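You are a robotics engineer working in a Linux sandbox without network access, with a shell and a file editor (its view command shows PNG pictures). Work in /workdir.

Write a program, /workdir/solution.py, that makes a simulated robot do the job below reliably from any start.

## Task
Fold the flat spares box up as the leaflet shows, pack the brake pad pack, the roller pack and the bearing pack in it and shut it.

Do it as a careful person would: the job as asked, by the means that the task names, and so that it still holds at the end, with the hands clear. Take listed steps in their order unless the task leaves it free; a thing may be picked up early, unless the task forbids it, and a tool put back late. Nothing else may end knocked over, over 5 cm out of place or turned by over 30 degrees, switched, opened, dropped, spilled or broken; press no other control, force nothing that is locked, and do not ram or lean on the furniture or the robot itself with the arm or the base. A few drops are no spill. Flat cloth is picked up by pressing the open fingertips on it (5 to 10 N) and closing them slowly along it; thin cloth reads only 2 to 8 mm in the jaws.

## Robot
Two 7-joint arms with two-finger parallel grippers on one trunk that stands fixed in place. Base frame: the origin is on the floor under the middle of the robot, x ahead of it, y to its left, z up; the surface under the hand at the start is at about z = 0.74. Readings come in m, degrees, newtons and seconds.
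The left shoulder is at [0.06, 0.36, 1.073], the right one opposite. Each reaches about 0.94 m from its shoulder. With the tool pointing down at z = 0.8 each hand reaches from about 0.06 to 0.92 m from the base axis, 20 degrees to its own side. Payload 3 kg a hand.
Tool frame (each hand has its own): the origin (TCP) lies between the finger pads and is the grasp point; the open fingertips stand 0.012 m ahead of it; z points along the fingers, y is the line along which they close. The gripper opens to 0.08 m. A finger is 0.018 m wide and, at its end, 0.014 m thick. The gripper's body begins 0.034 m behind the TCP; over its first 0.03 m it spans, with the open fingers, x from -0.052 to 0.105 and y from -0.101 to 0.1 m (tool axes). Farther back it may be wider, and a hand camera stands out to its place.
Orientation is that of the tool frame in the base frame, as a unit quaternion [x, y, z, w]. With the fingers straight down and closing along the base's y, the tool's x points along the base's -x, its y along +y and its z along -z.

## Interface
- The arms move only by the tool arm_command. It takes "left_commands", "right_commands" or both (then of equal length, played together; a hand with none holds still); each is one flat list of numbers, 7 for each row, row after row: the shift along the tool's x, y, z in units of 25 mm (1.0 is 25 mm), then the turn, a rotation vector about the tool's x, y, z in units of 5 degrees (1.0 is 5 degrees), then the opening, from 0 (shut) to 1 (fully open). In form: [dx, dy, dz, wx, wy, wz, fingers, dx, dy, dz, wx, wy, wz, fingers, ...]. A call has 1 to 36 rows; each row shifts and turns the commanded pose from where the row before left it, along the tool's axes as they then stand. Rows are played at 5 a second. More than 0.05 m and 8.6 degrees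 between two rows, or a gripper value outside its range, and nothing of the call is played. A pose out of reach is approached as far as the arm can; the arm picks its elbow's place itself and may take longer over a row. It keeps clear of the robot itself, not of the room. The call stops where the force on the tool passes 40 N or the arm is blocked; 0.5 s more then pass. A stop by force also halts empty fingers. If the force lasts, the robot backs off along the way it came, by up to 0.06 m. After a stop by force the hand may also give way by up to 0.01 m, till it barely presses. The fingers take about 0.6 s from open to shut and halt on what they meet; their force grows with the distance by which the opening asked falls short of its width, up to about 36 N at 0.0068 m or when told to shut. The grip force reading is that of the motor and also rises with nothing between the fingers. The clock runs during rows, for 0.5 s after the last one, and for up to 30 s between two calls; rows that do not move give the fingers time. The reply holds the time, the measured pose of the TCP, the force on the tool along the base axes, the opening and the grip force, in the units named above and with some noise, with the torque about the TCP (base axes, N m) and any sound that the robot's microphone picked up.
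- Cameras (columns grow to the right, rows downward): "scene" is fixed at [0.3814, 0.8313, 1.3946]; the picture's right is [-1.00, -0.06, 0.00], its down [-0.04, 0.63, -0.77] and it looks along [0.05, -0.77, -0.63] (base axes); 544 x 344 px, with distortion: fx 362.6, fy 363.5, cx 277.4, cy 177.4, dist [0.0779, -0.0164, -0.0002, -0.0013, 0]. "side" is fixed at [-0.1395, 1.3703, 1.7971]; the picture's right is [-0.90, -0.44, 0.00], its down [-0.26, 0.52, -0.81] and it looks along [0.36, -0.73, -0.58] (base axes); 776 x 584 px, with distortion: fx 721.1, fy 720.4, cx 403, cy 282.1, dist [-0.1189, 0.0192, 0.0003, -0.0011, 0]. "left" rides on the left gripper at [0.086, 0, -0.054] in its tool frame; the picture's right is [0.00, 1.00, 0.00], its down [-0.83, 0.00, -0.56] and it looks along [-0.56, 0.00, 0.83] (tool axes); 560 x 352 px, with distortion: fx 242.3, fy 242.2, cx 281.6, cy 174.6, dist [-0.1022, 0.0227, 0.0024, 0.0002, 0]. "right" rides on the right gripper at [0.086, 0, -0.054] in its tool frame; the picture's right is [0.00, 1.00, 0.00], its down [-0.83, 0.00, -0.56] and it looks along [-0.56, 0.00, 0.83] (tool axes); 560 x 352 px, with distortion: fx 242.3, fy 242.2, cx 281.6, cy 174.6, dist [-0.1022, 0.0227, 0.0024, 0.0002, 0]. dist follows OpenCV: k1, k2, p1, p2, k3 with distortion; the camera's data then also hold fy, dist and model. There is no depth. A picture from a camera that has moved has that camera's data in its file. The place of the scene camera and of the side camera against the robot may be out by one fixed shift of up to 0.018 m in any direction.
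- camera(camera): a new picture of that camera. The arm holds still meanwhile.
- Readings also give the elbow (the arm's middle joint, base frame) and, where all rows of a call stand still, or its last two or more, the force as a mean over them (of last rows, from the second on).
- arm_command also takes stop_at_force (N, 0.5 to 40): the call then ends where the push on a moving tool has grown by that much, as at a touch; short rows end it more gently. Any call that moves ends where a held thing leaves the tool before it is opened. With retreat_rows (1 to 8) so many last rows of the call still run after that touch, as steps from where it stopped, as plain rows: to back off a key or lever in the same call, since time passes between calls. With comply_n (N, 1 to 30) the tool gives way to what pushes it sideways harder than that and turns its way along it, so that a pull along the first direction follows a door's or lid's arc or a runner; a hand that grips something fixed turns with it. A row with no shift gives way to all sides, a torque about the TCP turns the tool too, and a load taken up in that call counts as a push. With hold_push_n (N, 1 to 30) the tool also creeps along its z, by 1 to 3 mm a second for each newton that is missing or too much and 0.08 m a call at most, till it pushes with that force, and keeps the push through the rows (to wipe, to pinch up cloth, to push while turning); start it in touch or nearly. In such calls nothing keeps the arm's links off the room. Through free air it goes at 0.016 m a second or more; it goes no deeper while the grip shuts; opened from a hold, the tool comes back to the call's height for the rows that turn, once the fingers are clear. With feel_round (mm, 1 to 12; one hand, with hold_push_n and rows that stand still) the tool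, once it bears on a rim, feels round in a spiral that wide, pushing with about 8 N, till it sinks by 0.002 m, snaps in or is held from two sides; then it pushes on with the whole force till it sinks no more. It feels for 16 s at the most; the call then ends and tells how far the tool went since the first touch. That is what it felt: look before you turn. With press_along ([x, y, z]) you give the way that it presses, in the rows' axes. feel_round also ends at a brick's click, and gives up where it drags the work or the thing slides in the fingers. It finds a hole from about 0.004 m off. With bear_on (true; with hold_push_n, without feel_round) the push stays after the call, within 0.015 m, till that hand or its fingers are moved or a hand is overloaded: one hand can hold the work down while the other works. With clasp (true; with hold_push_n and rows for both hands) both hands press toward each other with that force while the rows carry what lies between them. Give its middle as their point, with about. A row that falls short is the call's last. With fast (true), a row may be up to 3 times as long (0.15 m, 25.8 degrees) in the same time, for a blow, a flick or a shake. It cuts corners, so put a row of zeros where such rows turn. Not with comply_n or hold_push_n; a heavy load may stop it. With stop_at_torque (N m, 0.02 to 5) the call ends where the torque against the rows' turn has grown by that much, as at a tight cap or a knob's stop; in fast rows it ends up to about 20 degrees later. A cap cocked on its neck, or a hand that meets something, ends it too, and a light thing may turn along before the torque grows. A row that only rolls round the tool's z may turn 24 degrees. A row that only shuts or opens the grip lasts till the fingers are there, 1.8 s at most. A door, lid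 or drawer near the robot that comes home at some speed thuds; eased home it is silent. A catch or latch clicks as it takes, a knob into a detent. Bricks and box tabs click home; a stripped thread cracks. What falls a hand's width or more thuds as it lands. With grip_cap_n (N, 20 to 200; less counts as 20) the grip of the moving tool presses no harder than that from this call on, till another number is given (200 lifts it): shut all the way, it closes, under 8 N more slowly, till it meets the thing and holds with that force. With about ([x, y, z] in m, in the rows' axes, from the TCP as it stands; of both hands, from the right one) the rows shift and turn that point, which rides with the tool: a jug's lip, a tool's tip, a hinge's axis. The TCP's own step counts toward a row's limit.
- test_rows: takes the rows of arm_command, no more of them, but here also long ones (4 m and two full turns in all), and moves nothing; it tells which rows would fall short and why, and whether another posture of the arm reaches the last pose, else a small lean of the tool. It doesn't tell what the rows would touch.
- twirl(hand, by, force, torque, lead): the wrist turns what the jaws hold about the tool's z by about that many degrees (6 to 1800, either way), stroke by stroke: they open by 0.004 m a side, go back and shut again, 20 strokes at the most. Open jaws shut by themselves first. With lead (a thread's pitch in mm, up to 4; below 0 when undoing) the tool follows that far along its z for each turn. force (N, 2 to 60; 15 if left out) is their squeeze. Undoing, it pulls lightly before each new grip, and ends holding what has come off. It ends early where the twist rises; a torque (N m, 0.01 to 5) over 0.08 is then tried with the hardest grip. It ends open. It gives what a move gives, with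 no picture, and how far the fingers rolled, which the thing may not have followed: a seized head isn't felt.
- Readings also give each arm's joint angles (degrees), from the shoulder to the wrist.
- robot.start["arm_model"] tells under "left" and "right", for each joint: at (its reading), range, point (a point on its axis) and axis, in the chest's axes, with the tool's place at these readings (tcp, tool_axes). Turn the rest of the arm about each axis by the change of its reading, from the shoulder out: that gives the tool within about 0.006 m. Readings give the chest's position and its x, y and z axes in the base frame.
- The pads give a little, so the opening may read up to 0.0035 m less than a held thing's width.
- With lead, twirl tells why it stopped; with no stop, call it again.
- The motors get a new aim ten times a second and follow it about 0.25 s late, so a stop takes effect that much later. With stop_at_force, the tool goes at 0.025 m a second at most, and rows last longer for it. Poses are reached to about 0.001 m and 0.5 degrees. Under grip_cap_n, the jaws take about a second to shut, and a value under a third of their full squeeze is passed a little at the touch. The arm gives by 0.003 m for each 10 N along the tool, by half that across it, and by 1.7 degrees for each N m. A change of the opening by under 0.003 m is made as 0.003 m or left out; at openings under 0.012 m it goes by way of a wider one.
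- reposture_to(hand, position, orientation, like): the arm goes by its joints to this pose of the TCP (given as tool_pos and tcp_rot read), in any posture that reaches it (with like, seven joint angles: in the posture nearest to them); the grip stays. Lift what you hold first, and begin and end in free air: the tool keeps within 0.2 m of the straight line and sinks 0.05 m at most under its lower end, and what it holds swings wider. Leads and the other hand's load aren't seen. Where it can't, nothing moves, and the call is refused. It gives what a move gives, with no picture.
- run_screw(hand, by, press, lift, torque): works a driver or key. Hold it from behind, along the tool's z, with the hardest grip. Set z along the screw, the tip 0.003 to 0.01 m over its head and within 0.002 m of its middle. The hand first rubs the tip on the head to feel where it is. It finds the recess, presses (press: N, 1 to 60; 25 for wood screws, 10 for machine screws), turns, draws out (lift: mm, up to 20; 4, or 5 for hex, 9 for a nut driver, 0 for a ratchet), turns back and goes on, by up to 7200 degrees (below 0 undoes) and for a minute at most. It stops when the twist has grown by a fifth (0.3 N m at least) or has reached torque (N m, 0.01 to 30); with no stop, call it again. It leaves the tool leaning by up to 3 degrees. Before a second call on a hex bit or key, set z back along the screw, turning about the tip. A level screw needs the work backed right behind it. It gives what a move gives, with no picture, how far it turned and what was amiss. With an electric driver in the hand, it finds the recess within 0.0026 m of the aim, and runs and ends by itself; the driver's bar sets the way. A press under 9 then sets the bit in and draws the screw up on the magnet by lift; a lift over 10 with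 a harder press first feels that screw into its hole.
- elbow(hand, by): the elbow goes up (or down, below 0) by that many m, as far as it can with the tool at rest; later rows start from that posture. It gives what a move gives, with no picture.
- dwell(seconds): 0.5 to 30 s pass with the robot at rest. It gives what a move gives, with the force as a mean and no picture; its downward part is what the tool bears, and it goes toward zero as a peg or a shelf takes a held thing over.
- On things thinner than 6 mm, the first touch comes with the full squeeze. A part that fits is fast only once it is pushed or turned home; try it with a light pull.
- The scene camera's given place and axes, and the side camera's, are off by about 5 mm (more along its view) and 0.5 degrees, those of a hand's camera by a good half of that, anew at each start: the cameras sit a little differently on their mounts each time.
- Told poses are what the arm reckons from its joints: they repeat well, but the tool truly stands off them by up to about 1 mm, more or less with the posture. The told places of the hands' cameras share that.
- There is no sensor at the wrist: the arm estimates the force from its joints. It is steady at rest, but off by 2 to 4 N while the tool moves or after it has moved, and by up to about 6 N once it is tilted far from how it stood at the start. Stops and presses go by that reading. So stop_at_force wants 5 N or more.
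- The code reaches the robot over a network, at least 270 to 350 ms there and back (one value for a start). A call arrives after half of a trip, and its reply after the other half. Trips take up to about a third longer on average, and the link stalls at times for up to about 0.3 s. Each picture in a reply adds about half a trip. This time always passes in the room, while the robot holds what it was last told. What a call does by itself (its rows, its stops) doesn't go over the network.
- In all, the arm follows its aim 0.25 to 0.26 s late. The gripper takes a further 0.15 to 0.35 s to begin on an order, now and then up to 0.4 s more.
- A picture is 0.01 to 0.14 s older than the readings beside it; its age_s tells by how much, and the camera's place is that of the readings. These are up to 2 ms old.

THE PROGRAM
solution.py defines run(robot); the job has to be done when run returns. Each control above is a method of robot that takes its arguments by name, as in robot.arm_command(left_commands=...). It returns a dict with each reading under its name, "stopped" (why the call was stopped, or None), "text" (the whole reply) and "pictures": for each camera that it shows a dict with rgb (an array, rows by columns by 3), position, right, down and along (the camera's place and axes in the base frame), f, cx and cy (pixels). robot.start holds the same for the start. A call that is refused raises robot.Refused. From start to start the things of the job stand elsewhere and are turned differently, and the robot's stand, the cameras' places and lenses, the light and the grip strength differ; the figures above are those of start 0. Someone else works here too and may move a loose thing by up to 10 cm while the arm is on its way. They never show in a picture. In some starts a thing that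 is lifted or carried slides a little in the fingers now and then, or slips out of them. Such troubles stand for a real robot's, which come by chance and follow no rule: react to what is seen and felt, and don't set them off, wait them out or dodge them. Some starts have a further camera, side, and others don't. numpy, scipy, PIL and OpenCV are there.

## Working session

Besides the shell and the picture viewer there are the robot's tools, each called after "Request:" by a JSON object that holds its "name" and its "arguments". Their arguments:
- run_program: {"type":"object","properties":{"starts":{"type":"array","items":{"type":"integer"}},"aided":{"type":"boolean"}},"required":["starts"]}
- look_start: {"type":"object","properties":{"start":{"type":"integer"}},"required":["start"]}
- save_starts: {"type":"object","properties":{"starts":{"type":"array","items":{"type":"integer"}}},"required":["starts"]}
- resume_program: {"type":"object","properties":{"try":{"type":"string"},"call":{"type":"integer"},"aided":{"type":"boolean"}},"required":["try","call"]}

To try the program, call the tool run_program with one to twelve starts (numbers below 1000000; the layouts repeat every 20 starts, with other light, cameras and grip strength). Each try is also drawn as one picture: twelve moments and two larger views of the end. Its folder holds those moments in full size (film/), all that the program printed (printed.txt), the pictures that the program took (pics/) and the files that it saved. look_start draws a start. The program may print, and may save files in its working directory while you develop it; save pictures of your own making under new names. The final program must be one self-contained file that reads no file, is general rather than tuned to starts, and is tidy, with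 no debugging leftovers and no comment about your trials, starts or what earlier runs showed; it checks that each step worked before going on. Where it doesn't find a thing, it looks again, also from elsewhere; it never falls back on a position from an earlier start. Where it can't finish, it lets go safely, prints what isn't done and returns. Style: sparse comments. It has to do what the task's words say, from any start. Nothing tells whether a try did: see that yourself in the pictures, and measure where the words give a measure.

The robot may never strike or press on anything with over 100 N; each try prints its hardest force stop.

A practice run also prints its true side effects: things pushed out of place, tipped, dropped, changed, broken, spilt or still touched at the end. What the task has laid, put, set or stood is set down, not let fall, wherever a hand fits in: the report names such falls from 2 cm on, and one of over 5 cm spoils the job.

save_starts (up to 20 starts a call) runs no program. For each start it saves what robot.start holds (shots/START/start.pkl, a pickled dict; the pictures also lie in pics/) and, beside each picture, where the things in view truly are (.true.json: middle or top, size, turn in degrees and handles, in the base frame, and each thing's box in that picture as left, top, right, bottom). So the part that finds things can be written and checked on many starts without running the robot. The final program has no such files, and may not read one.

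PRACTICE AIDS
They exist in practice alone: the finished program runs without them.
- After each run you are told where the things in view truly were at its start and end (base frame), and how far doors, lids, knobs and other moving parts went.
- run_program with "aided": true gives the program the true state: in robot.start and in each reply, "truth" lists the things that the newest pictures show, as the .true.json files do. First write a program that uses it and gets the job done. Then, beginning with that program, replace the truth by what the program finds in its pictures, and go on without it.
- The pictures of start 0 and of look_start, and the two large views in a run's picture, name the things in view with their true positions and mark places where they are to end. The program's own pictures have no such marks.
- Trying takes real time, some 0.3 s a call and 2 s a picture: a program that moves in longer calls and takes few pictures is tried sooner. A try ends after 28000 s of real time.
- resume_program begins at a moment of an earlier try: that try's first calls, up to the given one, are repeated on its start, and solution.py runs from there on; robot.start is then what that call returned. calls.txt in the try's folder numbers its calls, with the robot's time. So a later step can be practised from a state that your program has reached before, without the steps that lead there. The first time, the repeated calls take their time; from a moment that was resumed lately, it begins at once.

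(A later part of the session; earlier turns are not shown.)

Request:
{"name": "resume_program", "arguments": {"try": "040_start2", "call": 97, "aided": true}}

```text
start 2: the program crashed; ended at 392 s after 37 calls; force stops 1, the hardest at 46 N; side effects: spares box flap is still touched; picture: runs/043_start2/film.png
truly, at the start (base frame, m): flat spares box middle [0.449, 0.109, 0.741], turned -1.0 degrees; brake pad pack middle [0.438, -0.238, 0.75], turned -107.0 degrees; flat spares box inside top [0.449, 0.111, 0.743], turned -1.0 degrees; roller pack middle [0.619, -0.097, 0.75], turned -84.0 degrees; bearing pack middle [0.553, -0.288, 0.749], turned -136.0 degrees; leaflet middle [0.822, 0.07, 0.873], turned -86.0 degrees; flat spares box right side middle [0.568, 0.108, 0.741], turned to 0.0 degrees (shut 90.0, open 0.0); flat spares box right back ear middle [0.569, 0.221, 0.741], turned to 0.0 degrees (shut 90.0, open 0.0); flat spares box right front ear middle [0.566, -0.004, 0.741], turned to -0.0 degrees (shut 90.0, open 0.0); flat spares box right lid wing middle [0.559, 0.333, 0.741], turned to 0.0 degrees (shut 90.0, open 0.0); flat spares box inner wall middle [0.448, -0.063, 0.741], turned to -0.0 degrees (shut 90.0, open 0.0); flat spares box back wall middle [0.451, 0.223, 0.741], turned to -0.0 degrees (shut 90.0, open 0.0); flat spares box wall top middle [0.448, -0.034, 0.741], turned to -0.0 degrees (shut 90.0, open 0.0); flat spares box front wall middle [0.448, -0.004, 0.741], turned to -0.0 degrees (shut 90.0, open 0.0); flat spares box lid middle [0.452, 0.331, 0.741], turned to 0.0 degrees (shut 90.0, open 0.0); flat spares box left front ear middle [0.33, -0.002, 0.741], turned to -0.0 degrees (shut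 90.0, open 0.0)
truly, at the end (base frame, m): flat spares box middle [0.657, -0.109, 0.779], turned 0.0 degrees; brake pad pack middle [0.435, -0.247, 0.75], turned -105.0 degrees; flat spares box inside top [0.657, -0.107, 0.78], turned 0.0 degrees; roller pack middle [0.762, -0.087, 0.761], turned -99.0 degrees; bearing pack middle [0.553, -0.288, 0.749], turned -136.0 degrees; flat spares box lid flap middle [0.651, 0.174, 0.855], turned to 63.6 degrees (shut 90.0, open 0.0); flat spares box left lid wing middle [0.549, 0.105, 0.787], turned to 0.1 degrees (shut 90.0, open 0.0); flat spares box lid middle [0.656, 0.102, 0.797], turned to 28.2 degrees (shut 90.0, open 0.0); flat spares box left back ear middle [0.593, -0.017, 0.781], turned to 79.4 degrees (shut 90.0, open 0.0); flat spares box right lid wing middle [0.763, 0.104, 0.81], turned to 1.2 degrees (shut 90.0, open 0.0); flat spares box back wall middle [0.659, 0.002, 0.761], turned to 9.7 degrees (shut 90.0, open 0.0); flat spares box right back ear middle [0.719, -0.018, 0.794], turned to 80.3 degrees (shut 90.0, open 0.0); flat spares box left side middle [0.562, -0.103, 0.795], turned to 88.9 degrees (shut 90.0, open 0.0); leaflet middle [0.857, 0.077, 0.873], turned -79.0 degrees; flat spares box right side middle [0.745, -0.105, 0.814], turned to 88.9 degrees (shut 90.0, open 0.0); flat spares box wall top middle [0.649, -0.181, 0.847], turned to 82.4 degrees (shut 90.0, open 0.0)
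truly, parts that move: flat spares box right side turns from 90 (shut) to 0 (open) degrees: 0 at the start, 0 to 89.9 on the way, 88.9 at the end; flat spares box right back ear turns from 90 (shut) to 0 (open) degrees: 0 at the start, 0 to 82.6 on the way, 80.3 at the end; flat spares box right front ear turns from 90 (shut) to 0 (open) degrees: -0 at the start, -0 to 89.6 on the way, 89.6 at the end; flat spares box right lid wing turns from 90 (shut) to 0 (open) degrees: 0 at the start, 0 to 2.7 on the way, 1.2 at the end; flat spares box inner wall turns from 90 (shut) to 0 (open) degrees: -0 at the start, -0 to 97.7 on the way, 96.8 at the end; flat spares box back wall turns from 90 (shut) to 0 (open) degrees: -0 at the start, -0.1 to 10.8 on the way, 9.7 at the end; flat spares box wall top turns from 90 (shut) to 0 (open) degrees: -0 at the start, -0 to 87.4 on the way, 82.4 at the end; flat spares box front wall turns from 90 (shut) to 0 (open) degrees: -0 at the start, -0 to 89.9 on the way, 89.5 at the end
-0.9] [ 0.3 -0.8 -0.3] [-63.0, 47.5, 91.9, 143.4, -47.4, 35.1, -26.4]
## 100 t 327.2 (array([ 1., -1.,  2.]), 0.0, 0) bw=9 fw=90 iw=98 lbe=82 ls=89 lid=86 lf=3 rbe=82 rfe=90 rs=89 wt=83
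[-0.   0.2 -1. ] [ 0.2 -1.  -0.3] [-54.6, 45.4, 88.1, 140.0, -47.0, 32.9, -23.4]
## set t 336.3 (array([ 1., -1.,  2.]), 0.0, 0) bw=6 fw=90 iw=98 lbe=81 lfe=90 ls=89 lid=31 lf=1 rbe=82 rfe=90 rs=89 wt=83
## laid t 342.4 (array([1., 7., 1.]), 0.0, 0) bw=11 fw=90 iw=97 lbe=80 lfe=90 ls=89 lid=31 lf=1 rbe=81 rfe=90 rs=89 wt=82
[451.6 -33.5 740. ]
posture left t 348.0 [ -78.   58.   96.  137.  -63.   71. -124.] [ -78.   58.   96.  137.  -63.   71. -124.] None
posture right t 350.1 [  5.  32.  68. 114. -35.  58.  81.] [  4.  34.  69. 114. -37.  59.  82.] None
press left [ 0.9 -0.6  7.4] [-4.4  3.4 22.5]
lift right lev 0.2 4.555597386549749 1.2067167010454796 [-6.4 -4.   3.7] end 3.5
## top t 366.8 (array([17.8,  0.4, 22. ]), -4.0, 10) bw=7 fw=90 iw=97 lbe=80 lfe=90 llw=3 ls=89 lid=3 lf=16 rbe=81 rfe=90 rlw=3 rs=89 wt=82
## set t 368.8 (array([14.8,  0.2, 11. ]), -4.0, 6) bw=6 fw=90 iw=97 lbe=80 lfe=90 llw=1 ls=89 lid=5 lf=14 rbe=81 rfe=90 rlw=1 rs=89 wt=82
## top t 375.8 (array([88.4,  8.4, 18. ]), 2.0, 8) bw=7 fw=90 iw=97 lbe=80 lfe=90 llw=9 ls=89 lid=1 lf=23 rbe=81 rfe=90 rlw=2 rs=89 wt=82
[-4.5 -3.8 -1.2] [-8.8 -8.1 -1.5]
## set t 387.4 (array([88.5,  6.4, 11. ]), 2.0, 7) bw=7 fw=90 iw=97 lbe=80 lfe=90 ls=89 lid=5 lf=16 rbe=81 rfe=90 rlw=1 rs=89 wt=82
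   >> stopped in row 9 (left hand): the force on the tool passed its limit at 46 N (the readings are from after the stop) (hand on the other arm); the commanded pose is now the measured one [] {}
Traceback (most recent call last):
  File "solution.py", line 312, in run
    back(g); wings(g)
             ~~~~~^^^
  File "solution.py", line 306, in wings
    press(g,'right',[-42,215],att(-165,-14,-12)); setlid(g)
    ~~~~~^^^^^^^^^^^^^^^^^^^^^^^^^^^^^^^^^^^^^^^
  File "solution.py", line 137, in press
    g.move(**{h:[([*xy,top],R,gap/80),([*xy,z+12],)]},quiet=True)
    ~~~~~~^^^^^^^^^^^^^^^^^^^^^^^^^^^^^^^^^^^^^^^^^^^^^^^^^^^^^^^
  File "solution.py", line 108, in move
    if 'stop_at_force' not in kw: raise RuntimeError('stopped')
                                  ^^^^^^^^^^^^^^^^^^^^^^^^^^^^^
RuntimeError: stopped
```

```bash
cd /workdir; ls; ls dev; cat dev/base1.py
```

```text
dev
pics
runs
shots
solution.py
start0
base0.py
base1.py
clr.py
fold1.py
fold2.py
fold3.py
log.py
model.py
mont.py
plan.py
rd.py
vis0.py
import numpy as np, json, pickle
from scipy.spatial.transform import Rotation as Rot, Slerp
from PIL import Image
np.set_printoptions(precision=1,suppress=True,linewidth=160)
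TIP=12
def unit(v):
    v=np.asarray(v,float); return v/np.linalg.norm(v)
def rot(axis,deg):
    return Rot.from_rotvec(unit(axis)*np.radians(deg)).as_matrix()
X,Y,Z=np.eye(3)
def att(cam,lx=0,ly=0):
    """fingers down, camera toward azimuth cam; wrist leaning lx toward +x and ly toward +y"""
    x=rot(Z,cam)@X; R=np.column_stack([x,np.cross(-Z,x),-Z])
    a=np.hypot(lx,ly)
    return rot([-ly,lx,0],a)@R if a else R
def T_(R=np.eye(3),p=(0,0,0)):
    T=np.eye(4); T[:3,:3]=R; T[:3,3]=p; return T
def dh(a,d,al,th):
    ca,sa,c,s=np.cos(al),np.sin(al),np.cos(th),np.sin(th)
    return np.array([[c,-s,0,a],[s*ca,c*ca,-sa,-d*sa],[s*sa,c*sa,ca,d*ca],[0,0,0,1]])
H=np.pi/2
DH=[(0,0,0),(0,0,-H),(0,316,H),(82.5,0,H),(-82.5,384,-H),(0,0,H),(88,0,H)]
LO=np.array([-164,-99,-164,6,-164,-33,-209.]); HI=np.array([164,99,164,174,164,179,119.])
def panda(q): return np.radians([q[0],q[1],q[2],-q[3],q[4],180-q[5],q[6]+45])
HAND=T_(rot(Z,135),[0,0,207]); MIR=np.diag([1.,-1,1,1])
SH={'left':np.array([60,360,1073.]),'right':np.array([60,-360,1073.])}
def frames(h,q):
    T=T_(p=SH['right']); F=[]
    for (a,d,al),th in zip(DH,panda(q)): T=T@dh(a,d,al,th); F.append(T)
    F.append(T@HAND)
    return [MIR@f@MIR for f in F] if h=='left' else F
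def swivel(h,F):
    """0: elbow up, positive: outward"""
    w=unit(F[4][:3,3]-SH[h]); e=F[3][:3,3]-SH[h]; u=unit(Z-w*w[2]); o=np.cross(u,w)*(1 if h=='left' else -1)
    return np.degrees(np.arctan2(e@o,e@u))
def ik(h,p,R,q0,sw=None,it=60):
    q=np.array(q0,float); s=-1 if h=='left' else 1; sg=s*np.array([1,1,1,-1,1,-1,1])
    for k in range(it):
        F=frames(h,q); T=F[-1]
        e=np.r_[(p-T[:3,3])/300,Rot.from_matrix(R@T[:3,:3].T).as_rotvec()]
        J=np.array([np.r_[np.cross(f[:3,2],T[:3,3]-f[:3,3])/300,f[:3,2]]*g for f,g in zip(F[:7],sg)]).T
        if sw is not None:
            s0=swivel(h,F); js=[(swivel(h,frames(h,q+0.01*np.eye(7)[i]))-s0)/0.01 if i<4 else 0 for i in range(7)]
            J=np.vstack([J,np.array(js)*0.3]); e=np.r_[e,0.3*np.radians((sw-s0+180)%360-180)]
        if np.abs(e).max()<2e-4: break
        dq=np.degrees(J.T@np.linalg.solve(J@J.T+1e-4*np.eye(len(e)),e)); dq*=min(1,15/np.abs(dq).max())
        q=np.clip(q+dq,LO,HI)
    return q,np.abs(e).max()<2e-3
class Rig:
    # mm, box frame
    def __init__(s,robot):
        s.r=robot; s.T={}; s.last=robot.start; s.cmd={}; s.g={}; s.O=np.zeros(3); s.B=np.eye(3)
        for h in('left','right'):
            s.cmd[h]=s.measw(h); s.g[h]=min(1,robot.start[h+'_finger_gap']/0.08)
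    def measw(s,h):
        return np.array(s.last[h+'_tool_pos'],float)*1000,Rot.from_quat(s.last[h+'_tcp_rot']).as_matrix()
    def tobox(s,pose):
        p,R=pose; return s.B.T@(p+R[:,2]*TIP-s.O),s.B.T@R
    def meas(s,h): return s.tobox(s.measw(h))
    def at(s,h): return s.tobox(s.cmd[h])
    def force(s,h): return s.B.T@np.array(s.last.get(h+'_mean force',s.last[h+'_contact_force']))
    def truth(s,cams=()):
        for c in cams: s.last={**s.last,**s.r.camera(camera=c)}; s.truth()
        s.T.update({t['name'].replace('flat spares box ',''):t for t in s.last.get('truth',[])}); return s.T
    def setbox(s):
        b=s.truth()['flat spares box']; s.O=np.array(b['centre'])*1000; s.O[2]=740; s.B=rot(Z,b['yaw'])
    def show(s,tag,cams=()):
        T=s.truth(cams); b=T.get('flat spares box')
        ab=lambda n:''.join(w[0] for w in n.split()) if n!='lid' else n
        print('##',tag,'t',s.last['t'],(s.B.T@(np.array(b['centre'])*1000-s.O),b['yaw'],b['tilt']) if b else None,' '.join(f"{ab(n)}={t['now']:.0f}" for n,t in sorted(T.items()) if 'now' in t and abs(t['now'])>0.5))
    def rows(s,h,wps,step,ang):
        p0,R0=s.at(h); out=[]; g=s.g[h]
        for w in wps:
            p=np.asarray(w[0],float) if w[0] is not None else p0; R=w[1] if len(w)>1 and w[1] is not None else R0
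            if len(w)>2 and w[2] is not None: g=w[2]
            rv=Rot.from_matrix(R0.T@R).as_rotvec()
            n=int(max(1,np.ceil(np.linalg.norm(p-p0)/step-1e-6),np.ceil(np.degrees(np.linalg.norm(rv))/ang-1e-6)))
            for k in range(1,n+1): out.append((p0+(p-p0)*k/n,R0@Rot.from_rotvec(rv*k/n).as_matrix(),g))
            p0,R0=p,R
        return out
    def move(s,left=None,right=None,step=35,ang=8,quiet=False,**kw):
        P={h:s.rows(h,w,step,ang) for h,w in(('left',left),('right',right)) if w}
        n=max(len(v) for v in P.values())
        for h in P: P[h]+=[P[h][-1]]*(n-len(P[h]))
        k=0
        while k<n:
            a={}
            for h in P:
                rows=[]; p0,R0=s.cmd[h]
                for p,R,g in P[h][k:k+36]:
                    R=s.B@R; p=s.O+s.B@p-R[:,2]*TIP
                    rows+=list(R0.T@(p-p0)/25)+list(np.degrees(Rot.from_matrix(R0.T@R).as_rotvec())/5)+[g]; p0,R0=p,R
                s.cmd[h]=(p0,R0); s.g[h]=g; a[h+'_commands']=[float(x) for x in rows]
            s.last=s.r.arm_command(**a,**kw)
            s.truth(); extra=[l for l in s.last['text'].split('\n') if l.split(':')[0] not in s.last and 'joints allow' not in l]
            for h in P:
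                m=s.meas(h); c=s.at(h)
                if not quiet: print(h[0],'t',s.last['t'],'at',m[0],'err',m[0]-c[0],np.degrees(Rot.from_matrix(m[1]@c[1].T).as_rotvec()),'F',s.force(h),'gap %.1f'%(s.last[h+'_finger_gap']*1000),'sw %.0f'%swivel(h,frames(h,s.last[h+'_joint angles'])))
                if 'hold_push_n' in kw or 'comply_n' in kw or 'out of reach' in s.last['text']: s.cmd[h]=s.measw(h)
            why=s.last['stopped']
            if extra or (why and 'as was asked' not in why): print('   >>',why,extra,{q:v for q,v in s.last.items() if 'sound' in q or 'heard' in q})
            if why:
                if 'held thing left' in why:
                    for h in s.cmd:
                        if h not in P: P[h]=[(*s.at(h),s.g[h])]*n
                for h in s.cmd: s.cmd[h]=s.measw(h)
                if 'held thing left' in why: k+=int(why.split('row ')[1].split()[0].strip(':'))-1; continue
                if 'stop_at_force' not in kw: raise RuntimeError('stopped')
                break
            k+=36
        return s.last
    def by(s,h,d,**kw):
        return s.move(**{h:[(s.at(h)[0]+np.array(d,float),)]},**kw)
    def posture(s,h,tip,R,sw):
        Rw=s.B@R; p=s.O+s.B@np.array(tip,float)-TIP*Rw[:,2]; best=None
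        for q7 in(-45,-140,50):
            q,ok=ik(h,p,Rw,[0,50,50,125,-60,45,q7],sw); m=min((q-LO).min(),(HI-q).min())
            if ok and(best is None or m>best[1]+1): best=(q,m)
        s.last=s.r.reposture_to(hand=h,position=list(p/1000),orientation=list(Rot.from_matrix(Rw).as_quat()),like=list(best[0]))
        s.cmd[h]=s.measw(h); print('posture',h,'t',s.last['t'],np.round(best[0]),np.round(s.last[h+'_joint angles']),s.last['stopped'])
```

```bash
cd /workdir; cat dev/log.py dev/rd.py dev/fold1.py dev/fold2.py dev/fold3.py; cat /tmp/e.py
```

```text
class Logged:
    def __init__(s,robot):
        s._r=robot; s.start=robot.start; s.Refused=robot.Refused; s._f=open('log.pkl','wb'); s._put('start',{},robot.start)
    def _put(s,n,kw,out):
        pickle.dump((n,kw,out),s._f); s._f.flush()
    def __getattr__(s,n):
        def call(**kw):
            out=getattr(s._r,n)(**kw); s._put(n,kw,out); return out
        return call
import pickle,sys,numpy as np
def read(run):
    out=[]; f=open(f'/workdir/runs/{run}/log.pkl','rb')
    while True:
        try: out.append(pickle.load(f))
        except EOFError: return out
def pol(az): return rot(Z,az)@X
def toe(P,az,lean,gap=0):
    """shut fingers, camera toward az, wrist leaning the other way; P: their leading lower edge"""
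    R=att(az,*(-pol(az)[:2]*lean)); return np.array(P,float)+9*R[:,0],R,gap/80
def err(g,h): return g.meas(h)[0]-g.at(h)[0]
def press(g,h,xy,R,gap=60,depth=10,top=90):
    z=2.8+9*abs(R[2,0])+(gap/2+13)*abs(R[2,1])
    g.move(**{h:[([*xy,top],R,gap/80),([*xy,z+12],)]},quiet=True)
    g.move(**{h:[([*xy,z+k],) for k in(7,3,1.5,0,-1.5,-4,-7,-depth,-depth)]},step=6,quiet=True); print('press',h,err(g,h),g.force(h))
def lift_edge(g,h,c,az,L,top=45,D=5,D1=11.5,lean=8):
    o=pol(az); c=np.array([*c,0.])
    at=lambda r,z:toe(c+o*r+Z*z,az,lean)
    g.move(**{h:[at(L+8,90),at(L+8,15),at(L+8,8),at(L+8,4)]},quiet=True)
    g.move(**{h:[at(L+8,-2),(None,)]},step=1.2,quiet=True); lev=err(g,h)[2]-2
    g.move(**{h:[at(L+8,lev-0.5),at(L,lev-0.5),at(L-D,lev-1.2),(None,)]},step=1.3,quiet=True); e0=err(g,h); F0=g.force(h)
    arc=lambda th,r:at(r*np.cos(np.radians(th)),lev+r*np.sin(np.radians(th)))
    g.move(**{h:[arc(t,L-np.interp(t,[0,10,25,45],[D,D1,D1,D1])) for t in np.arange(3,top+1,3)]},quiet=True); e1=err(g,h)
    print('lift',h,'lev %.1f'%lev,e0@o,e0[2],F0,'end %.1f'%(e1@unit(o*np.cos(np.radians(top))+Z*np.sin(np.radians(top))))); g.show('top')
    g.move(**{h:[arc(top,L+6)]+[arc(t,L+7) for t in np.linspace(top,4,5)[1:]]},step=12,quiet=True); g.show('set')
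    return lev
def fold(g,h,c,az,L,th0,top,lev,hold=8,yaw=0):
    o=pol(az); c=np.array([*c,0.])
    def at(th,back=0):
        lean=np.interp(th,[30,100],[8,-6]); s,k=np.sin(np.radians(th)),np.cos(np.radians(th))
        u=o*k+Z*s; n=o*s-Z*k; K=c+Z*(1.4+lev)+u*L+n*1.4
        a=np.radians(min(th,90+lean+2.5)); P=K-11*(o*k+Z*s if th>90+lean+2.5 else o*np.cos(np.radians(90+lean+2.5))+Z*np.sin(np.radians(90+lean+2.5)))
        P=P-o*np.interp(th,[th0,th0+10,50,70],[0,3,2,0])-n*np.interp(th,[50,70],[0,1.6])+n*back
        P[2]=max(P[2],lev+2)
        return toe(P,az+yaw*np.clip((th-20)/40,0,1),lean)
    g.move(**{h:[at(t) for t in np.linspace(th0,top,int((top-th0)/5)+1)]},step=8,quiet=True); g.show('top'); print(err(g,h),g.force(h))
    g.last=g.r.dwell(seconds=hold)
    g.move(**{h:[at(t,4) for t in np.linspace(top,70,6)]+[(at(70,8)[0]+Z*60,)]},step=20,quiet=True); g.show('set')
def sides(g):
    g.posture('left',[150,40,200],att(0,0,0),55); g.move(right=[([-60,-150,200],att(-90),0.75)],quiet=True); g.posture('right',[-60,-60,200],att(-165,-10,0),40)
    press(g,'right',[-45,-35],att(-165,-15,0)); g.setbox()
    lev=lift_edge(g,'left',[91.5,25],0,53.5); g.setbox(); fold(g,'left',[91.5,25],0,53.5,g.truth()['right side']['now']-4,141,lev)
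    g.move(right=[([-45,-35,15],),([-150,-25,90],att(180),0)],quiet=True); g.setbox()
    press(g,'left',[45,35],att(0,14,0)); g.setbox()
    lev=lift_edge(g,'right',[-91.5,-25],180,53.5); g.setbox(); fold(g,'right',[-91.5,-25],180,53.5,g.truth()['left side']['now']-4,141,lev,yaw=15)
    g.move(left=[([45,35,15],),([60,35,130],)],quiet=True); g.setbox()

def ear(g,h,sx,sy,ths,top=157,hold=6):
    z=38; R=att(90*sy); hx=91.5+(48-1.4)/np.tan(np.radians(ths))
    def at(al,gap=48,back=0):
        a=np.radians(al); r=42 if al<90 else np.interp(al,[90,120],[25,45])
        u,v=r*np.array([np.sin(a),np.cos(a)])+(1.4+back)*np.array([-np.cos(a),np.sin(a)])
        if al<90: u-=17
        return np.array([sx*(hx-u+gap/2),sy*(83.5+v+9.3),z]),R,gap/80
    p=at(0,back=9)
    g.move(**{h:[(p[0]+Z*60,R,0.6),p]},quiet=True)
    a=np.radians(top); gap=1.4+45*np.sin(a)-1.4*np.cos(a); e=at(top,gap)
    g.move(**{h:[at(t) for t in range(0,121,10)]+[([sx*(hx-17),e[0][1],z],R,0.6)]},step=8,quiet=True); g.show('swung')
    g.move(**{h:[((g.at(h)[0]+e[0])/2,R,(48+gap)/160),(None,),(None,),e,(None,),(None,)]},quiet=True); g.last=g.r.dwell(seconds=hold); g.show('pinched %.1f'%(g.last[h+'_finger_gap']*1000-gap))
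    g.move(**{h:[([sx*(hx-17),e[0][1],z],R,0.6),(None,),(None,),at(120),at(100,back=3),at(85,back=4),(at(85,back=4)[0]+Z*60,)]},step=12,quiet=True); g.show('ear')
def ears(g):
    g.move(left=[([60,150,130],att(90),0.6)],right=[([0,-175,130],att(-90))],quiet=True); g.show('look',['left','right'])
    press(g,'right',[0,-178],att(-90,0,-10),76,8); g.setbox(); T=g.truth()
    ear(g,'left',1,1,T['right side']['now']); g.setbox(); ear(g,'left',-1,1,T['left side']['now']); g.setbox()
    g.move(right=[([0,-178,15],),([0,-160,110],att(-90),0.6)],quiet=True)
    press(g,'left',[0,165],att(90,0,10),76,8); g.setbox()
    ear(g,'right',1,-1,T['right side']['now']); g.setbox(); ear(g,'right',-1,-1,T['left side']['now']); g.setbox()
    g.move(left=[([0,165,15],),([0,150,130],att(90))],right=[([0,-150,130],)],quiet=True); g.setbox()
def front(g):
    press(g,'left',[0,35],att(0,0,6),0,9.5,top=110); g.setbox()
    lev=lift_edge(g,'right',[0,-86.5],-90,112,D=4.5,D1=6.5); g.setbox()
    fold(g,'right',[0,-86.5],-90,112,g.truth()['front wall']['now']-3,94,lev,hold=4); g.setbox()
def roll(g):
    R=att(-180); x=0
    g.move(left=[(g.meas('left')[0]+[0,0,10],),([0,60,110],),([0,100,110],att(90,0,10),1)],quiet=True); g.setbox()
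    g.move(left=[([0,82,80],att(90,0,15),1),([0,82,66],)],quiet=True); g.move(left=[([0,82,48],),(None,)],step=2.5,quiet=True); print(err(g,'left'),g.force('left')); g.show('ears down',['right']); g.setbox()
    def at(y,z,gap,R=R): return np.array([x,y-gap/2,z]),R,gap/80
    def chain(th,back=0):
        s,k=np.sin(np.radians(th)),np.cos(np.radians(th))
        return at(-86.5-112*k-1.4*s-17.2-back,1.4+112*s-1.4*k-10,60)
    def hem(b,gap=60,R=R):
        d=lambda a:np.array([np.sin(np.radians(a)),np.cos(np.radians(a))])
        r=43 if b<90 else np.interp(b,[90,150,180],[31,38,41])
        y,z=np.array([-86.5,54.7])+6.7*d(b/2)+r*d(b)+1.4*d(b-90)
        y-=13.5 if b<90 else 0
        return at(y,z,gap or y+88.5,R)
    th=g.truth()['front wall']['now']+2
    p=chain(th,10); g.move(right=[(p[0]+Z*40,R,0.75),p],quiet=True)
    g.move(right=[chain(t) for t in np.linspace(th,88,8)]+[hem(b) for b in(22,35,50,65,80,90)],step=8,quiet=True); g.show('flat'); print(err(g,'right'))
    R=att(-180)
    g.move(right=[hem(100,60,R),hem(112,60,R),hem(112,0,R),(None,),(None,)],step=5,quiet=True); g.show('112')
    g.move(right=[hem(b,0,R) for b in range(117,171,4)]+[(None,)],step=5,quiet=True); g.show('170'); print(err(g,'right'),g.last['right_finger_gap'],g.last['right_grip_force'])
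    g.move(right=[([x,-83.2,13.5],R,0.1),(None,),(None,None,0),(None,),(None,),(None,)],quiet=True); g.show('shut'); print(err(g,'right'),g.last['right_finger_gap'],g.last['right_grip_force'])
    g.move(right=[(None,None,0.3),(None,),(None,),(None,)],quiet=True); g.show('open')
    g.move(right=[([x,-83.2,70],),([-30,-150,130],att(-90))],quiet=True); g.show('up',['left','right'])
def roll(g):
    R=att(-180); x=0
    g.move(left=[(g.meas('left')[0]+[0,0,10],),([0,60,110],),([0,150,110],att(90,0,10),1)],quiet=True); g.setbox()
    press(g,'left',[0,165],att(90,0,10),76,8); g.setbox()
    def at(y,z,gap,R=R): return np.array([x,y-gap/2,z]),R,gap/80
    def chain(th,back=0):
        s,k=np.sin(np.radians(th)),np.cos(np.radians(th))
        return at(-86.5-112*k-1.4*s-17.2-back,1.4+112*s-1.4*k-10,60)
    def hem(b,gap=60,R=R):
        d=lambda a:np.array([np.sin(np.radians(a)),np.cos(np.radians(a))])
        r=43 if b<90 else np.interp(b,[90,150,180],[31,38,41])
        y,z=np.array([-86.5,54.7])+6.7*d(b/2)+r*d(b)+1.4*d(b-90)
        y-=13.5 if b<90 else 0
        return at(y,z,gap or y+88.5,R)
    th=g.truth()['front wall']['now']+2
    p=chain(th,10); g.move(right=[(p[0]+Z*40,R,0.75),p],quiet=True)
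    g.move(right=[chain(t) for t in np.linspace(th,88,8)]+[hem(b) for b in(22,35,50,65,80,90)],step=8,quiet=True); g.show('flat'); print(err(g,'right'))
    g.move(right=[hem(100,60,R),hem(112,60,R),hem(112,0,R),(None,),(None,)],step=5,quiet=True); g.show('112'); print(err(g,'right'),g.last['right_finger_gap'],g.last['right_grip_force'])
    for b0 in(117,137,157):
        g.move(right=[hem(b,0,R) for b in range(b0,b0+17,4)]+[(None,)],step=5,quiet=True); g.show(str(b0+16)); print(err(g,'right'),g.last['right_finger_gap'],g.last['right_grip_force'])
    def st(t): g.show(t); print(err(g,'right'),g.force('right'),g.last['right_finger_gap'],g.last['right_grip_force'])
    g.move(right=[([x,-83.0,12],R,11.5/80),(None,),(None,)],step=2,quiet=True); st('loose')
    g.move(right=[([x,-83.0,5],R),(None,)],step=1.2,quiet=True); st('palm')
    g.move(right=[(None,None,0),(None,),(None,),(None,)],quiet=True); st('shut')
    g.move(right=[(None,None,0.3),(None,),(None,),(None,)],quiet=True); st('open')
    g.move(right=[([x,-83.2,16],),(None,None,0.6),(None,),(None,),(None,)],quiet=True); st('raised')
def ear(g,h,sx,sy,ths,top=138,hold=6,a0=-40):
    z=38; R=att(90*sy); hx=91.5+(48-1.4)/np.tan(np.radians(ths))
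    def at(al,gap=48,back=0):
        a=np.radians(al); r=42 if al<90 else np.interp(al,[90,120],[25,45])
        u,v=r*np.array([np.sin(a),np.cos(a)])+(1.4+back)*np.array([-np.cos(a),np.sin(a)])
        if al<90: u-=17
        gap=np.interp(al,[0,60],[0,gap])
        return np.array([sx*(hx-u+gap/2),sy*(83.5+v+9.3),z]),R,gap/80
    p=at(a0,back=9)
    g.move(**{h:[(p[0]+Z*60,R,0),p]},quiet=True)
    a=np.radians(top); gap=1.4+45*np.sin(a)-1.4*np.cos(a); e=at(top,gap)
    g.move(**{h:[at(t) for t in range(a0+10,121,10)]+[([sx*(hx-17),e[0][1],z],R,0.6)]},step=9,quiet=True)
    g.move(**{h:[e,(None,),(None,)]},quiet=True); g.last=g.r.dwell(seconds=hold); g.show('pinched %.1f'%(g.last[h+'_finger_gap']*1000-gap))
    g.move(**{h:[([sx*(hx-17),e[0][1],z],R,0.6),(None,),(None,),at(120),at(100,back=3),at(85,back=4),(at(85,back=4)[0]+Z*60,)]},step=12,quiet=True); g.show('ear')
def nudge(g,h,sx,sy):
    R=att(90*sy); P=lambda x,z:([sx*(x-24),sy*25,z],R,0.6)
    g.move(**{h:[P(106,85),P(106,42)]},quiet=True)
    g.move(**{h:[P(90.5,42),(None,),P(100,42),P(100,52)]},step=4,quiet=True); g.move(**{h:[P(100,90)]},quiet=True); g.show('nudged')
def ears(g,top):
    g.move(left=[([60,150,130],att(90),0.6)],right=[([0,-175,130],att(-90))],quiet=True); g.show('look',['left','right'])
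    press(g,'right',[0,-178],att(-90,0,-10),76,8); g.setbox(); T=g.truth()
    ear(g,'left',1,1,T['right side']['now'],top); g.setbox(); ear(g,'left',-1,1,T['left side']['now'],top); g.setbox()
    g.move(right=[([0,-178,15],),([0,-160,110],att(-90),0.6)],quiet=True)
    press(g,'left',[0,165],att(90,0,10),76,8); g.setbox()
    ear(g,'right',1,-1,T['right side']['now'],top); g.setbox(); nudge(g,'right',1,-1); ear(g,'right',-1,-1,T['left side']['now'],top); g.setbox(); nudge(g,'right',-1,-1)
    g.move(left=[([0,165,15],),([0,150,130],att(90))],right=[([0,-150,130],)],quiet=True); g.setbox()
def sides(g,top):
    g.posture('left',[150,40,200],att(0,0,0),55); g.move(right=[([-60,-150,200],att(-90),0.75)],quiet=True); g.posture('right',[-60,-60,200],att(-165,-10,0),40)
    press(g,'right',[-45,-35],att(-165,-15,0)); g.setbox()
    lev=lift_edge(g,'left',[91.5,25],0,53.5); g.setbox(); fold(g,'left',[91.5,25],0,53.5,g.truth()['right side']['now']-4,top,lev)
    g.move(right=[([-45,-35,15],),([-150,-25,90],att(180),0)],quiet=True); g.setbox()
    press(g,'left',[45,35],att(0,14,0)); g.setbox()
    lev=lift_edge(g,'right',[-91.5,-25],180,53.5); g.setbox(); fold(g,'right',[-91.5,-25],180,53.5,g.truth()['left side']['now']-4,top,lev,yaw=15)
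    g.move(left=[([45,35,15],),([60,35,130],)],quiet=True); g.setbox()
def tipped(th,y=-83.2,z=25):
    Q=rot(X,-th); c=np.array([0,86.5,1.4]); return c+Q@(np.array([0,y,z])-c),Q@att(-180)
def back(g):
    g.move(left=[(g.meas('left')[0]+[0,0,10],),([60,300,150],att(90),0)],right=[([0,-83.2,90],att(-180),0.4)],quiet=True); g.setbox()
    g.move(right=[tipped(0),(None,None,0),(None,),(None,),(None,)],quiet=True)
    d=g.B.T@np.array([0,-40-g.O[1],0]); g.move(right=[(tipped(0)[0]+Z*1,),(tipped(0)[0]+Z*1+d,),(tipped(0)[0]+d,)],step=12,quiet=True); g.show('dragged',['left','right']); g.setbox()
    g.posture('left',[0,400,150],att(90,0,10),50)
    g.move(right=[tipped(t) for t in range(5,56,5)]+[(None,)]*10+[tipped(t) for t in range(50,-1,-5)],quiet=True); g.show('creased',['left']); print(err(g,'right'))
    th=g.truth()['back wall']['now']
    def arc(th,r,back=0):
        s,k=np.sin(np.radians(th)),np.cos(np.radians(th)); return toe([0,86.5+r*k+1.4*s+back,1.4+r*s-1.4*k],90,-25)
    g.move(left=[(arc(th-5,280)[0]+Z*40,),arc(th-5,280),arc(th-5,245)]+[arc(t,240) for t in np.linspace(th-3,45,8)],step=25,quiet=True); g.show('45')
    for a,b in((45,70),(70,90),(90,100)):
        g.move(left=[arc(t,np.interp(t,[45,70,90],[240,230,218])) for t in np.arange(a,b+1,5)],step=25,quiet=True); g.show(b); print(err(g,'left'),err(g,'right'),g.last['left_joint angles'])
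    g.last=g.r.dwell(seconds=4)
    g.move(left=[arc(t,240,6) for t in np.linspace(88,35,9)]+[arc(35,290),([100,420,220],att(90))],quiet=True); g.show('set',['left','right'])
    th=g.truth()['back wall']['now']+g.truth()['lid']['now']+2
    g.move(right=[tipped(t) for t in np.linspace(0,th,14)]+[(None,None,0.5),(None,),(None,),(None,),tipped(th,z=90)],quiet=True); g.show('laid',['left','right'])
    g.move(right=[([-60,100,260],att(-165))],quiet=True)
def setlid(g):
    b=g.truth()['lid']; a=np.array(b['axis']); g.B=rot(Z,np.degrees(np.arctan2(a[1],a[0]))); g.O=np.array(b['pivot'])*1000-g.B@[0,139.5,0]; g.O[2]=740
def wings(g,top=140):
    setlid(g); print(g.O)
    g.posture('left',[60,290,200],att(0,0,0),60); g.posture('right',[-160,215,220],att(-170,0,0),30)
    press(g,'left',[45,255],att(0,20,12)); setlid(g)
    lev=lift_edge(g,'right',[-87.5,225],180,45.5); setlid(g); fold(g,'right',[-87.5,225],180,45.5,g.truth()['left lid wing']['now']-4,top,lev,yaw=15)
    g.move(left=[([45,255,25],),([150,260,90],att(0),0)],quiet=True); setlid(g)
    press(g,'right',[-42,215],att(-165,-14,-12)); setlid(g)
    lev=lift_edge(g,'left',[87.5,255],0,45.5); setlid(g); fold(g,'left',[87.5,255],0,45.5,g.truth()['right lid wing']['now']-4,top,lev)
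    g.move(right=[([-42,215,25],),([-42,215,130],)],quiet=True); setlid(g); g.show('wings',['left','right','side'])
def run(robot):
    g=Rig(Logged(robot)); g.show('start',['left','right','side']); g.setbox()
    g.cmd['left']=(g.cmd['left'][0]-[0,0,7.8],g.cmd['left'][1])
    back(g); wings(g)
```

```bash
cd /workdir; cat runs/043_start2/printed.txt | head -60; ls runs/043_start2 runs/043_start2/film runs/043_start2/pics; cat runs/041_start2/printed.txt | head -40
```

```text
## start t 294.3 (array([450., 113., 742.]), 0.0, 0) fw=90 iw=92 lbe=80 rbe=81 rs=90 wt=87
## dragged t 306.3 (array([   1., -153.,    2.]), 0.0, 0) fw=90 iw=93 lbe=80 ls=90 rbe=81 rfe=90 rs=90 wt=87
posture left t 310.3 [-106.   50.   94.  153.  -56.   50.  -55.] [-106.   50.   94.  153.  -56.   50.  -55.] None
## creased t 317.5 (array([ 1., -1.,  2.]), 0.0, 0) bw=9 fw=90 iw=98 lbe=80 ls=89 lid=3 rbe=81 rfe=90 rs=89 wt=83
[-0.6 -0.5 -0.2]
## 45 t 322.0 (array([1., 0., 3.]), 0.0, 1) bw=9 fw=90 iw=98 lbe=81 ls=89 lid=25 lf=3 rbe=81 rfe=90 rs=89 wt=83
## 70 t 324.0 (array([ 1., -1.,  3.]), 0.0, 0) bw=9 fw=90 iw=98 lbe=82 ls=89 lid=53 lf=3 rbe=82 rfe=90 rs=89 wt=83
[-0.  -0.4 -0.8] [ 0.3 -0.9 -0.1] [-78.8, 52.9, 96.2, 149.1, -48.7, 40.0, -34.0]
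## 90 t 325.8 (array([ 1., -1.,  2.]), 0.0, 0) bw=9 fw=90 iw=98 lbe=82 ls=89 lid=76 lf=3 rbe=82 rfe=90 rs=89 wt=83
[-0.1 -0.4 -0.9] [ 0.3 -0.8 -0.3] [-63.0, 47.5, 91.9, 143.4, -47.4, 35.1, -26.4]
## 100 t 327.2 (array([ 1., -1.,  2.]), 0.0, 0) bw=9 fw=90 iw=98 lbe=82 ls=89 lid=86 lf=3 rbe=82 rfe=90 rs=89 wt=83
[-0.   0.2 -1. ] [ 0.2 -1.  -0.3] [-54.6, 45.4, 88.1, 140.0, -47.0, 32.9, -23.4]
## set t 336.3 (array([ 1., -1.,  2.]), 0.0, 0) bw=6 fw=90 iw=98 lbe=81 lfe=90 ls=89 lid=31 lf=1 rbe=82 rfe=90 rs=89 wt=83
## laid t 342.4 (array([1., 7., 1.]), 0.0, 0) bw=11 fw=90 iw=97 lbe=80 lfe=90 ls=89 lid=31 lf=1 rbe=81 rfe=90 rs=89 wt=82
[451.6 -33.5 740. ]
posture left t 348.0 [ -78.   58.   96.  137.  -63.   71. -124.] [ -78.   58.   96.  137.  -63.   71. -124.] None
posture right t 350.1 [  5.  32.  68. 114. -35.  58.  81.] [  4.  34.  69. 114. -37.  59.  82.] None
press left [ 0.9 -0.6  7.4] [-4.4  3.4 22.5]
lift right lev 0.2 4.555597386549749 1.2067167010454796 [-6.4 -4.   3.7] end 3.5
## top t 366.8 (array([17.8,  0.4, 22. ]), -4.0, 10) bw=7 fw=90 iw=97 lbe=80 lfe=90 llw=3 ls=89 lid=3 lf=16 rbe=81 rfe=90 rlw=3 rs=89 wt=82
## set t 368.8 (array([14.8,  0.2, 11. ]), -4.0, 6) bw=6 fw=90 iw=97 lbe=80 lfe=90 llw=1 ls=89 lid=5 lf=14 rbe=81 rfe=90 rlw=1 rs=89 wt=82
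## top t 375.8 (array([88.4,  8.4, 18. ]), 2.0, 8) bw=7 fw=90 iw=97 lbe=80 lfe=90 llw=9 ls=89 lid=1 lf=23 rbe=81 rfe=90 rlw=2 rs=89 wt=82
[-4.5 -3.8 -1.2] [-8.8 -8.1 -1.5]
## set t 387.4 (array([88.5,  6.4, 11. ]), 2.0, 7) bw=7 fw=90 iw=97 lbe=80 lfe=90 ls=89 lid=5 lf=16 rbe=81 rfe=90 rlw=1 rs=89 wt=82
   >> stopped in row 9 (left hand): the force on the tool passed its limit at 46 N (the readings are from after the stop) (hand on the other arm); the commanded pose is now the measured one [] {}
Traceback (most recent call last):
  File "solution.py", line 312, in run
    back(g); wings(g)
             ~~~~~^^^
  File "solution.py", line 306, in wings
    press(g,'right',[-42,215],att(-165,-14,-12)); setlid(g)
    ~~~~~^^^^^^^^^^^^^^^^^^^^^^^^^^^^^^^^^^^^^^^
  File "solution.py", line 137, in press
    g.move(**{h:[([*xy,top],R,gap/80),([*xy,z+12],)]},quiet=True)
    ~~~~~~^^^^^^^^^^^^^^^^^^^^^^^^^^^^^^^^^^^^^^^^^^^^^^^^^^^^^^^
  File "solution.py", line 108, in move
    if 'stop_at_force' not in kw: raise RuntimeError('stopped')
                                  ^^^^^^^^^^^^^^^^^^^^^^^^^^^^^
RuntimeError: stopped
runs/043_start2:
calls.txt
film
film.png
log.pkl
pics
printed.txt
solution.py

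runs/043_start2/film:
00_291s.png
01_306s.png
02_306s.png
03_324s.png
04_324s.png
05_342s.png
06_342s.png
07_363s.png
08_363s.png
09_385s.png
10_385s.png
11_392s.png

runs/043_start2/pics:
133_left.json
133_left.png
134_right.json
134_right.png
135_side.json
135_side.png
140_left.json
140_left.png
141_right.json
141_right.png
144_left.json
144_left.png
152_left.json
152_left.png
153_right.json
153_right.png
156_left.json
156_left.png
157_right.json
157_right.png
## start t 294.3 (array([450., 113., 742.]), 0.0, 0) fw=90 iw=92 lbe=80 lfe=90 rbe=81 rs=90 wt=87
## dragged t 306.1 (array([   1., -112.,    2.]), 0.0, 0) fw=90 iw=93 lbe=80 lfe=90 ls=90 rbe=81 rfe=90 rs=90 wt=87
## creased t 315.6 (array([1., 0., 2.]), 0.0, 0) bw=6 fw=90 iw=97 lbe=80 lfe=90 ls=89 lid=-1 rbe=81 rfe=90 rs=89 wt=84
[-0.3  0.5 -0.3]
## upright t 325.3 (array([1., 0., 2.]), 0.0, 0) bw=6 fw=90 iw=97 lbe=80 lfe=90 ls=89 lid=-1 rbe=81 rfe=90 rs=89 wt=84
[-0.7  0.3 -7.4] [ 0.5 -0.2 -0.4]
## set t 333.5 (array([1., 0., 2.]), 0.0, 0) bw=6 fw=90 iw=97 lbe=80 lfe=90 ls=89 lid=-1 rbe=81 rfe=90 rs=89 wt=84
## laid t 339.3 (array([1., 1., 1.]), 0.0, 0) bw=7 fw=90 iw=96 lbe=80 lfe=90 ls=89 lid=-1 rbe=81 rfe=90 rs=89 wt=83
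```

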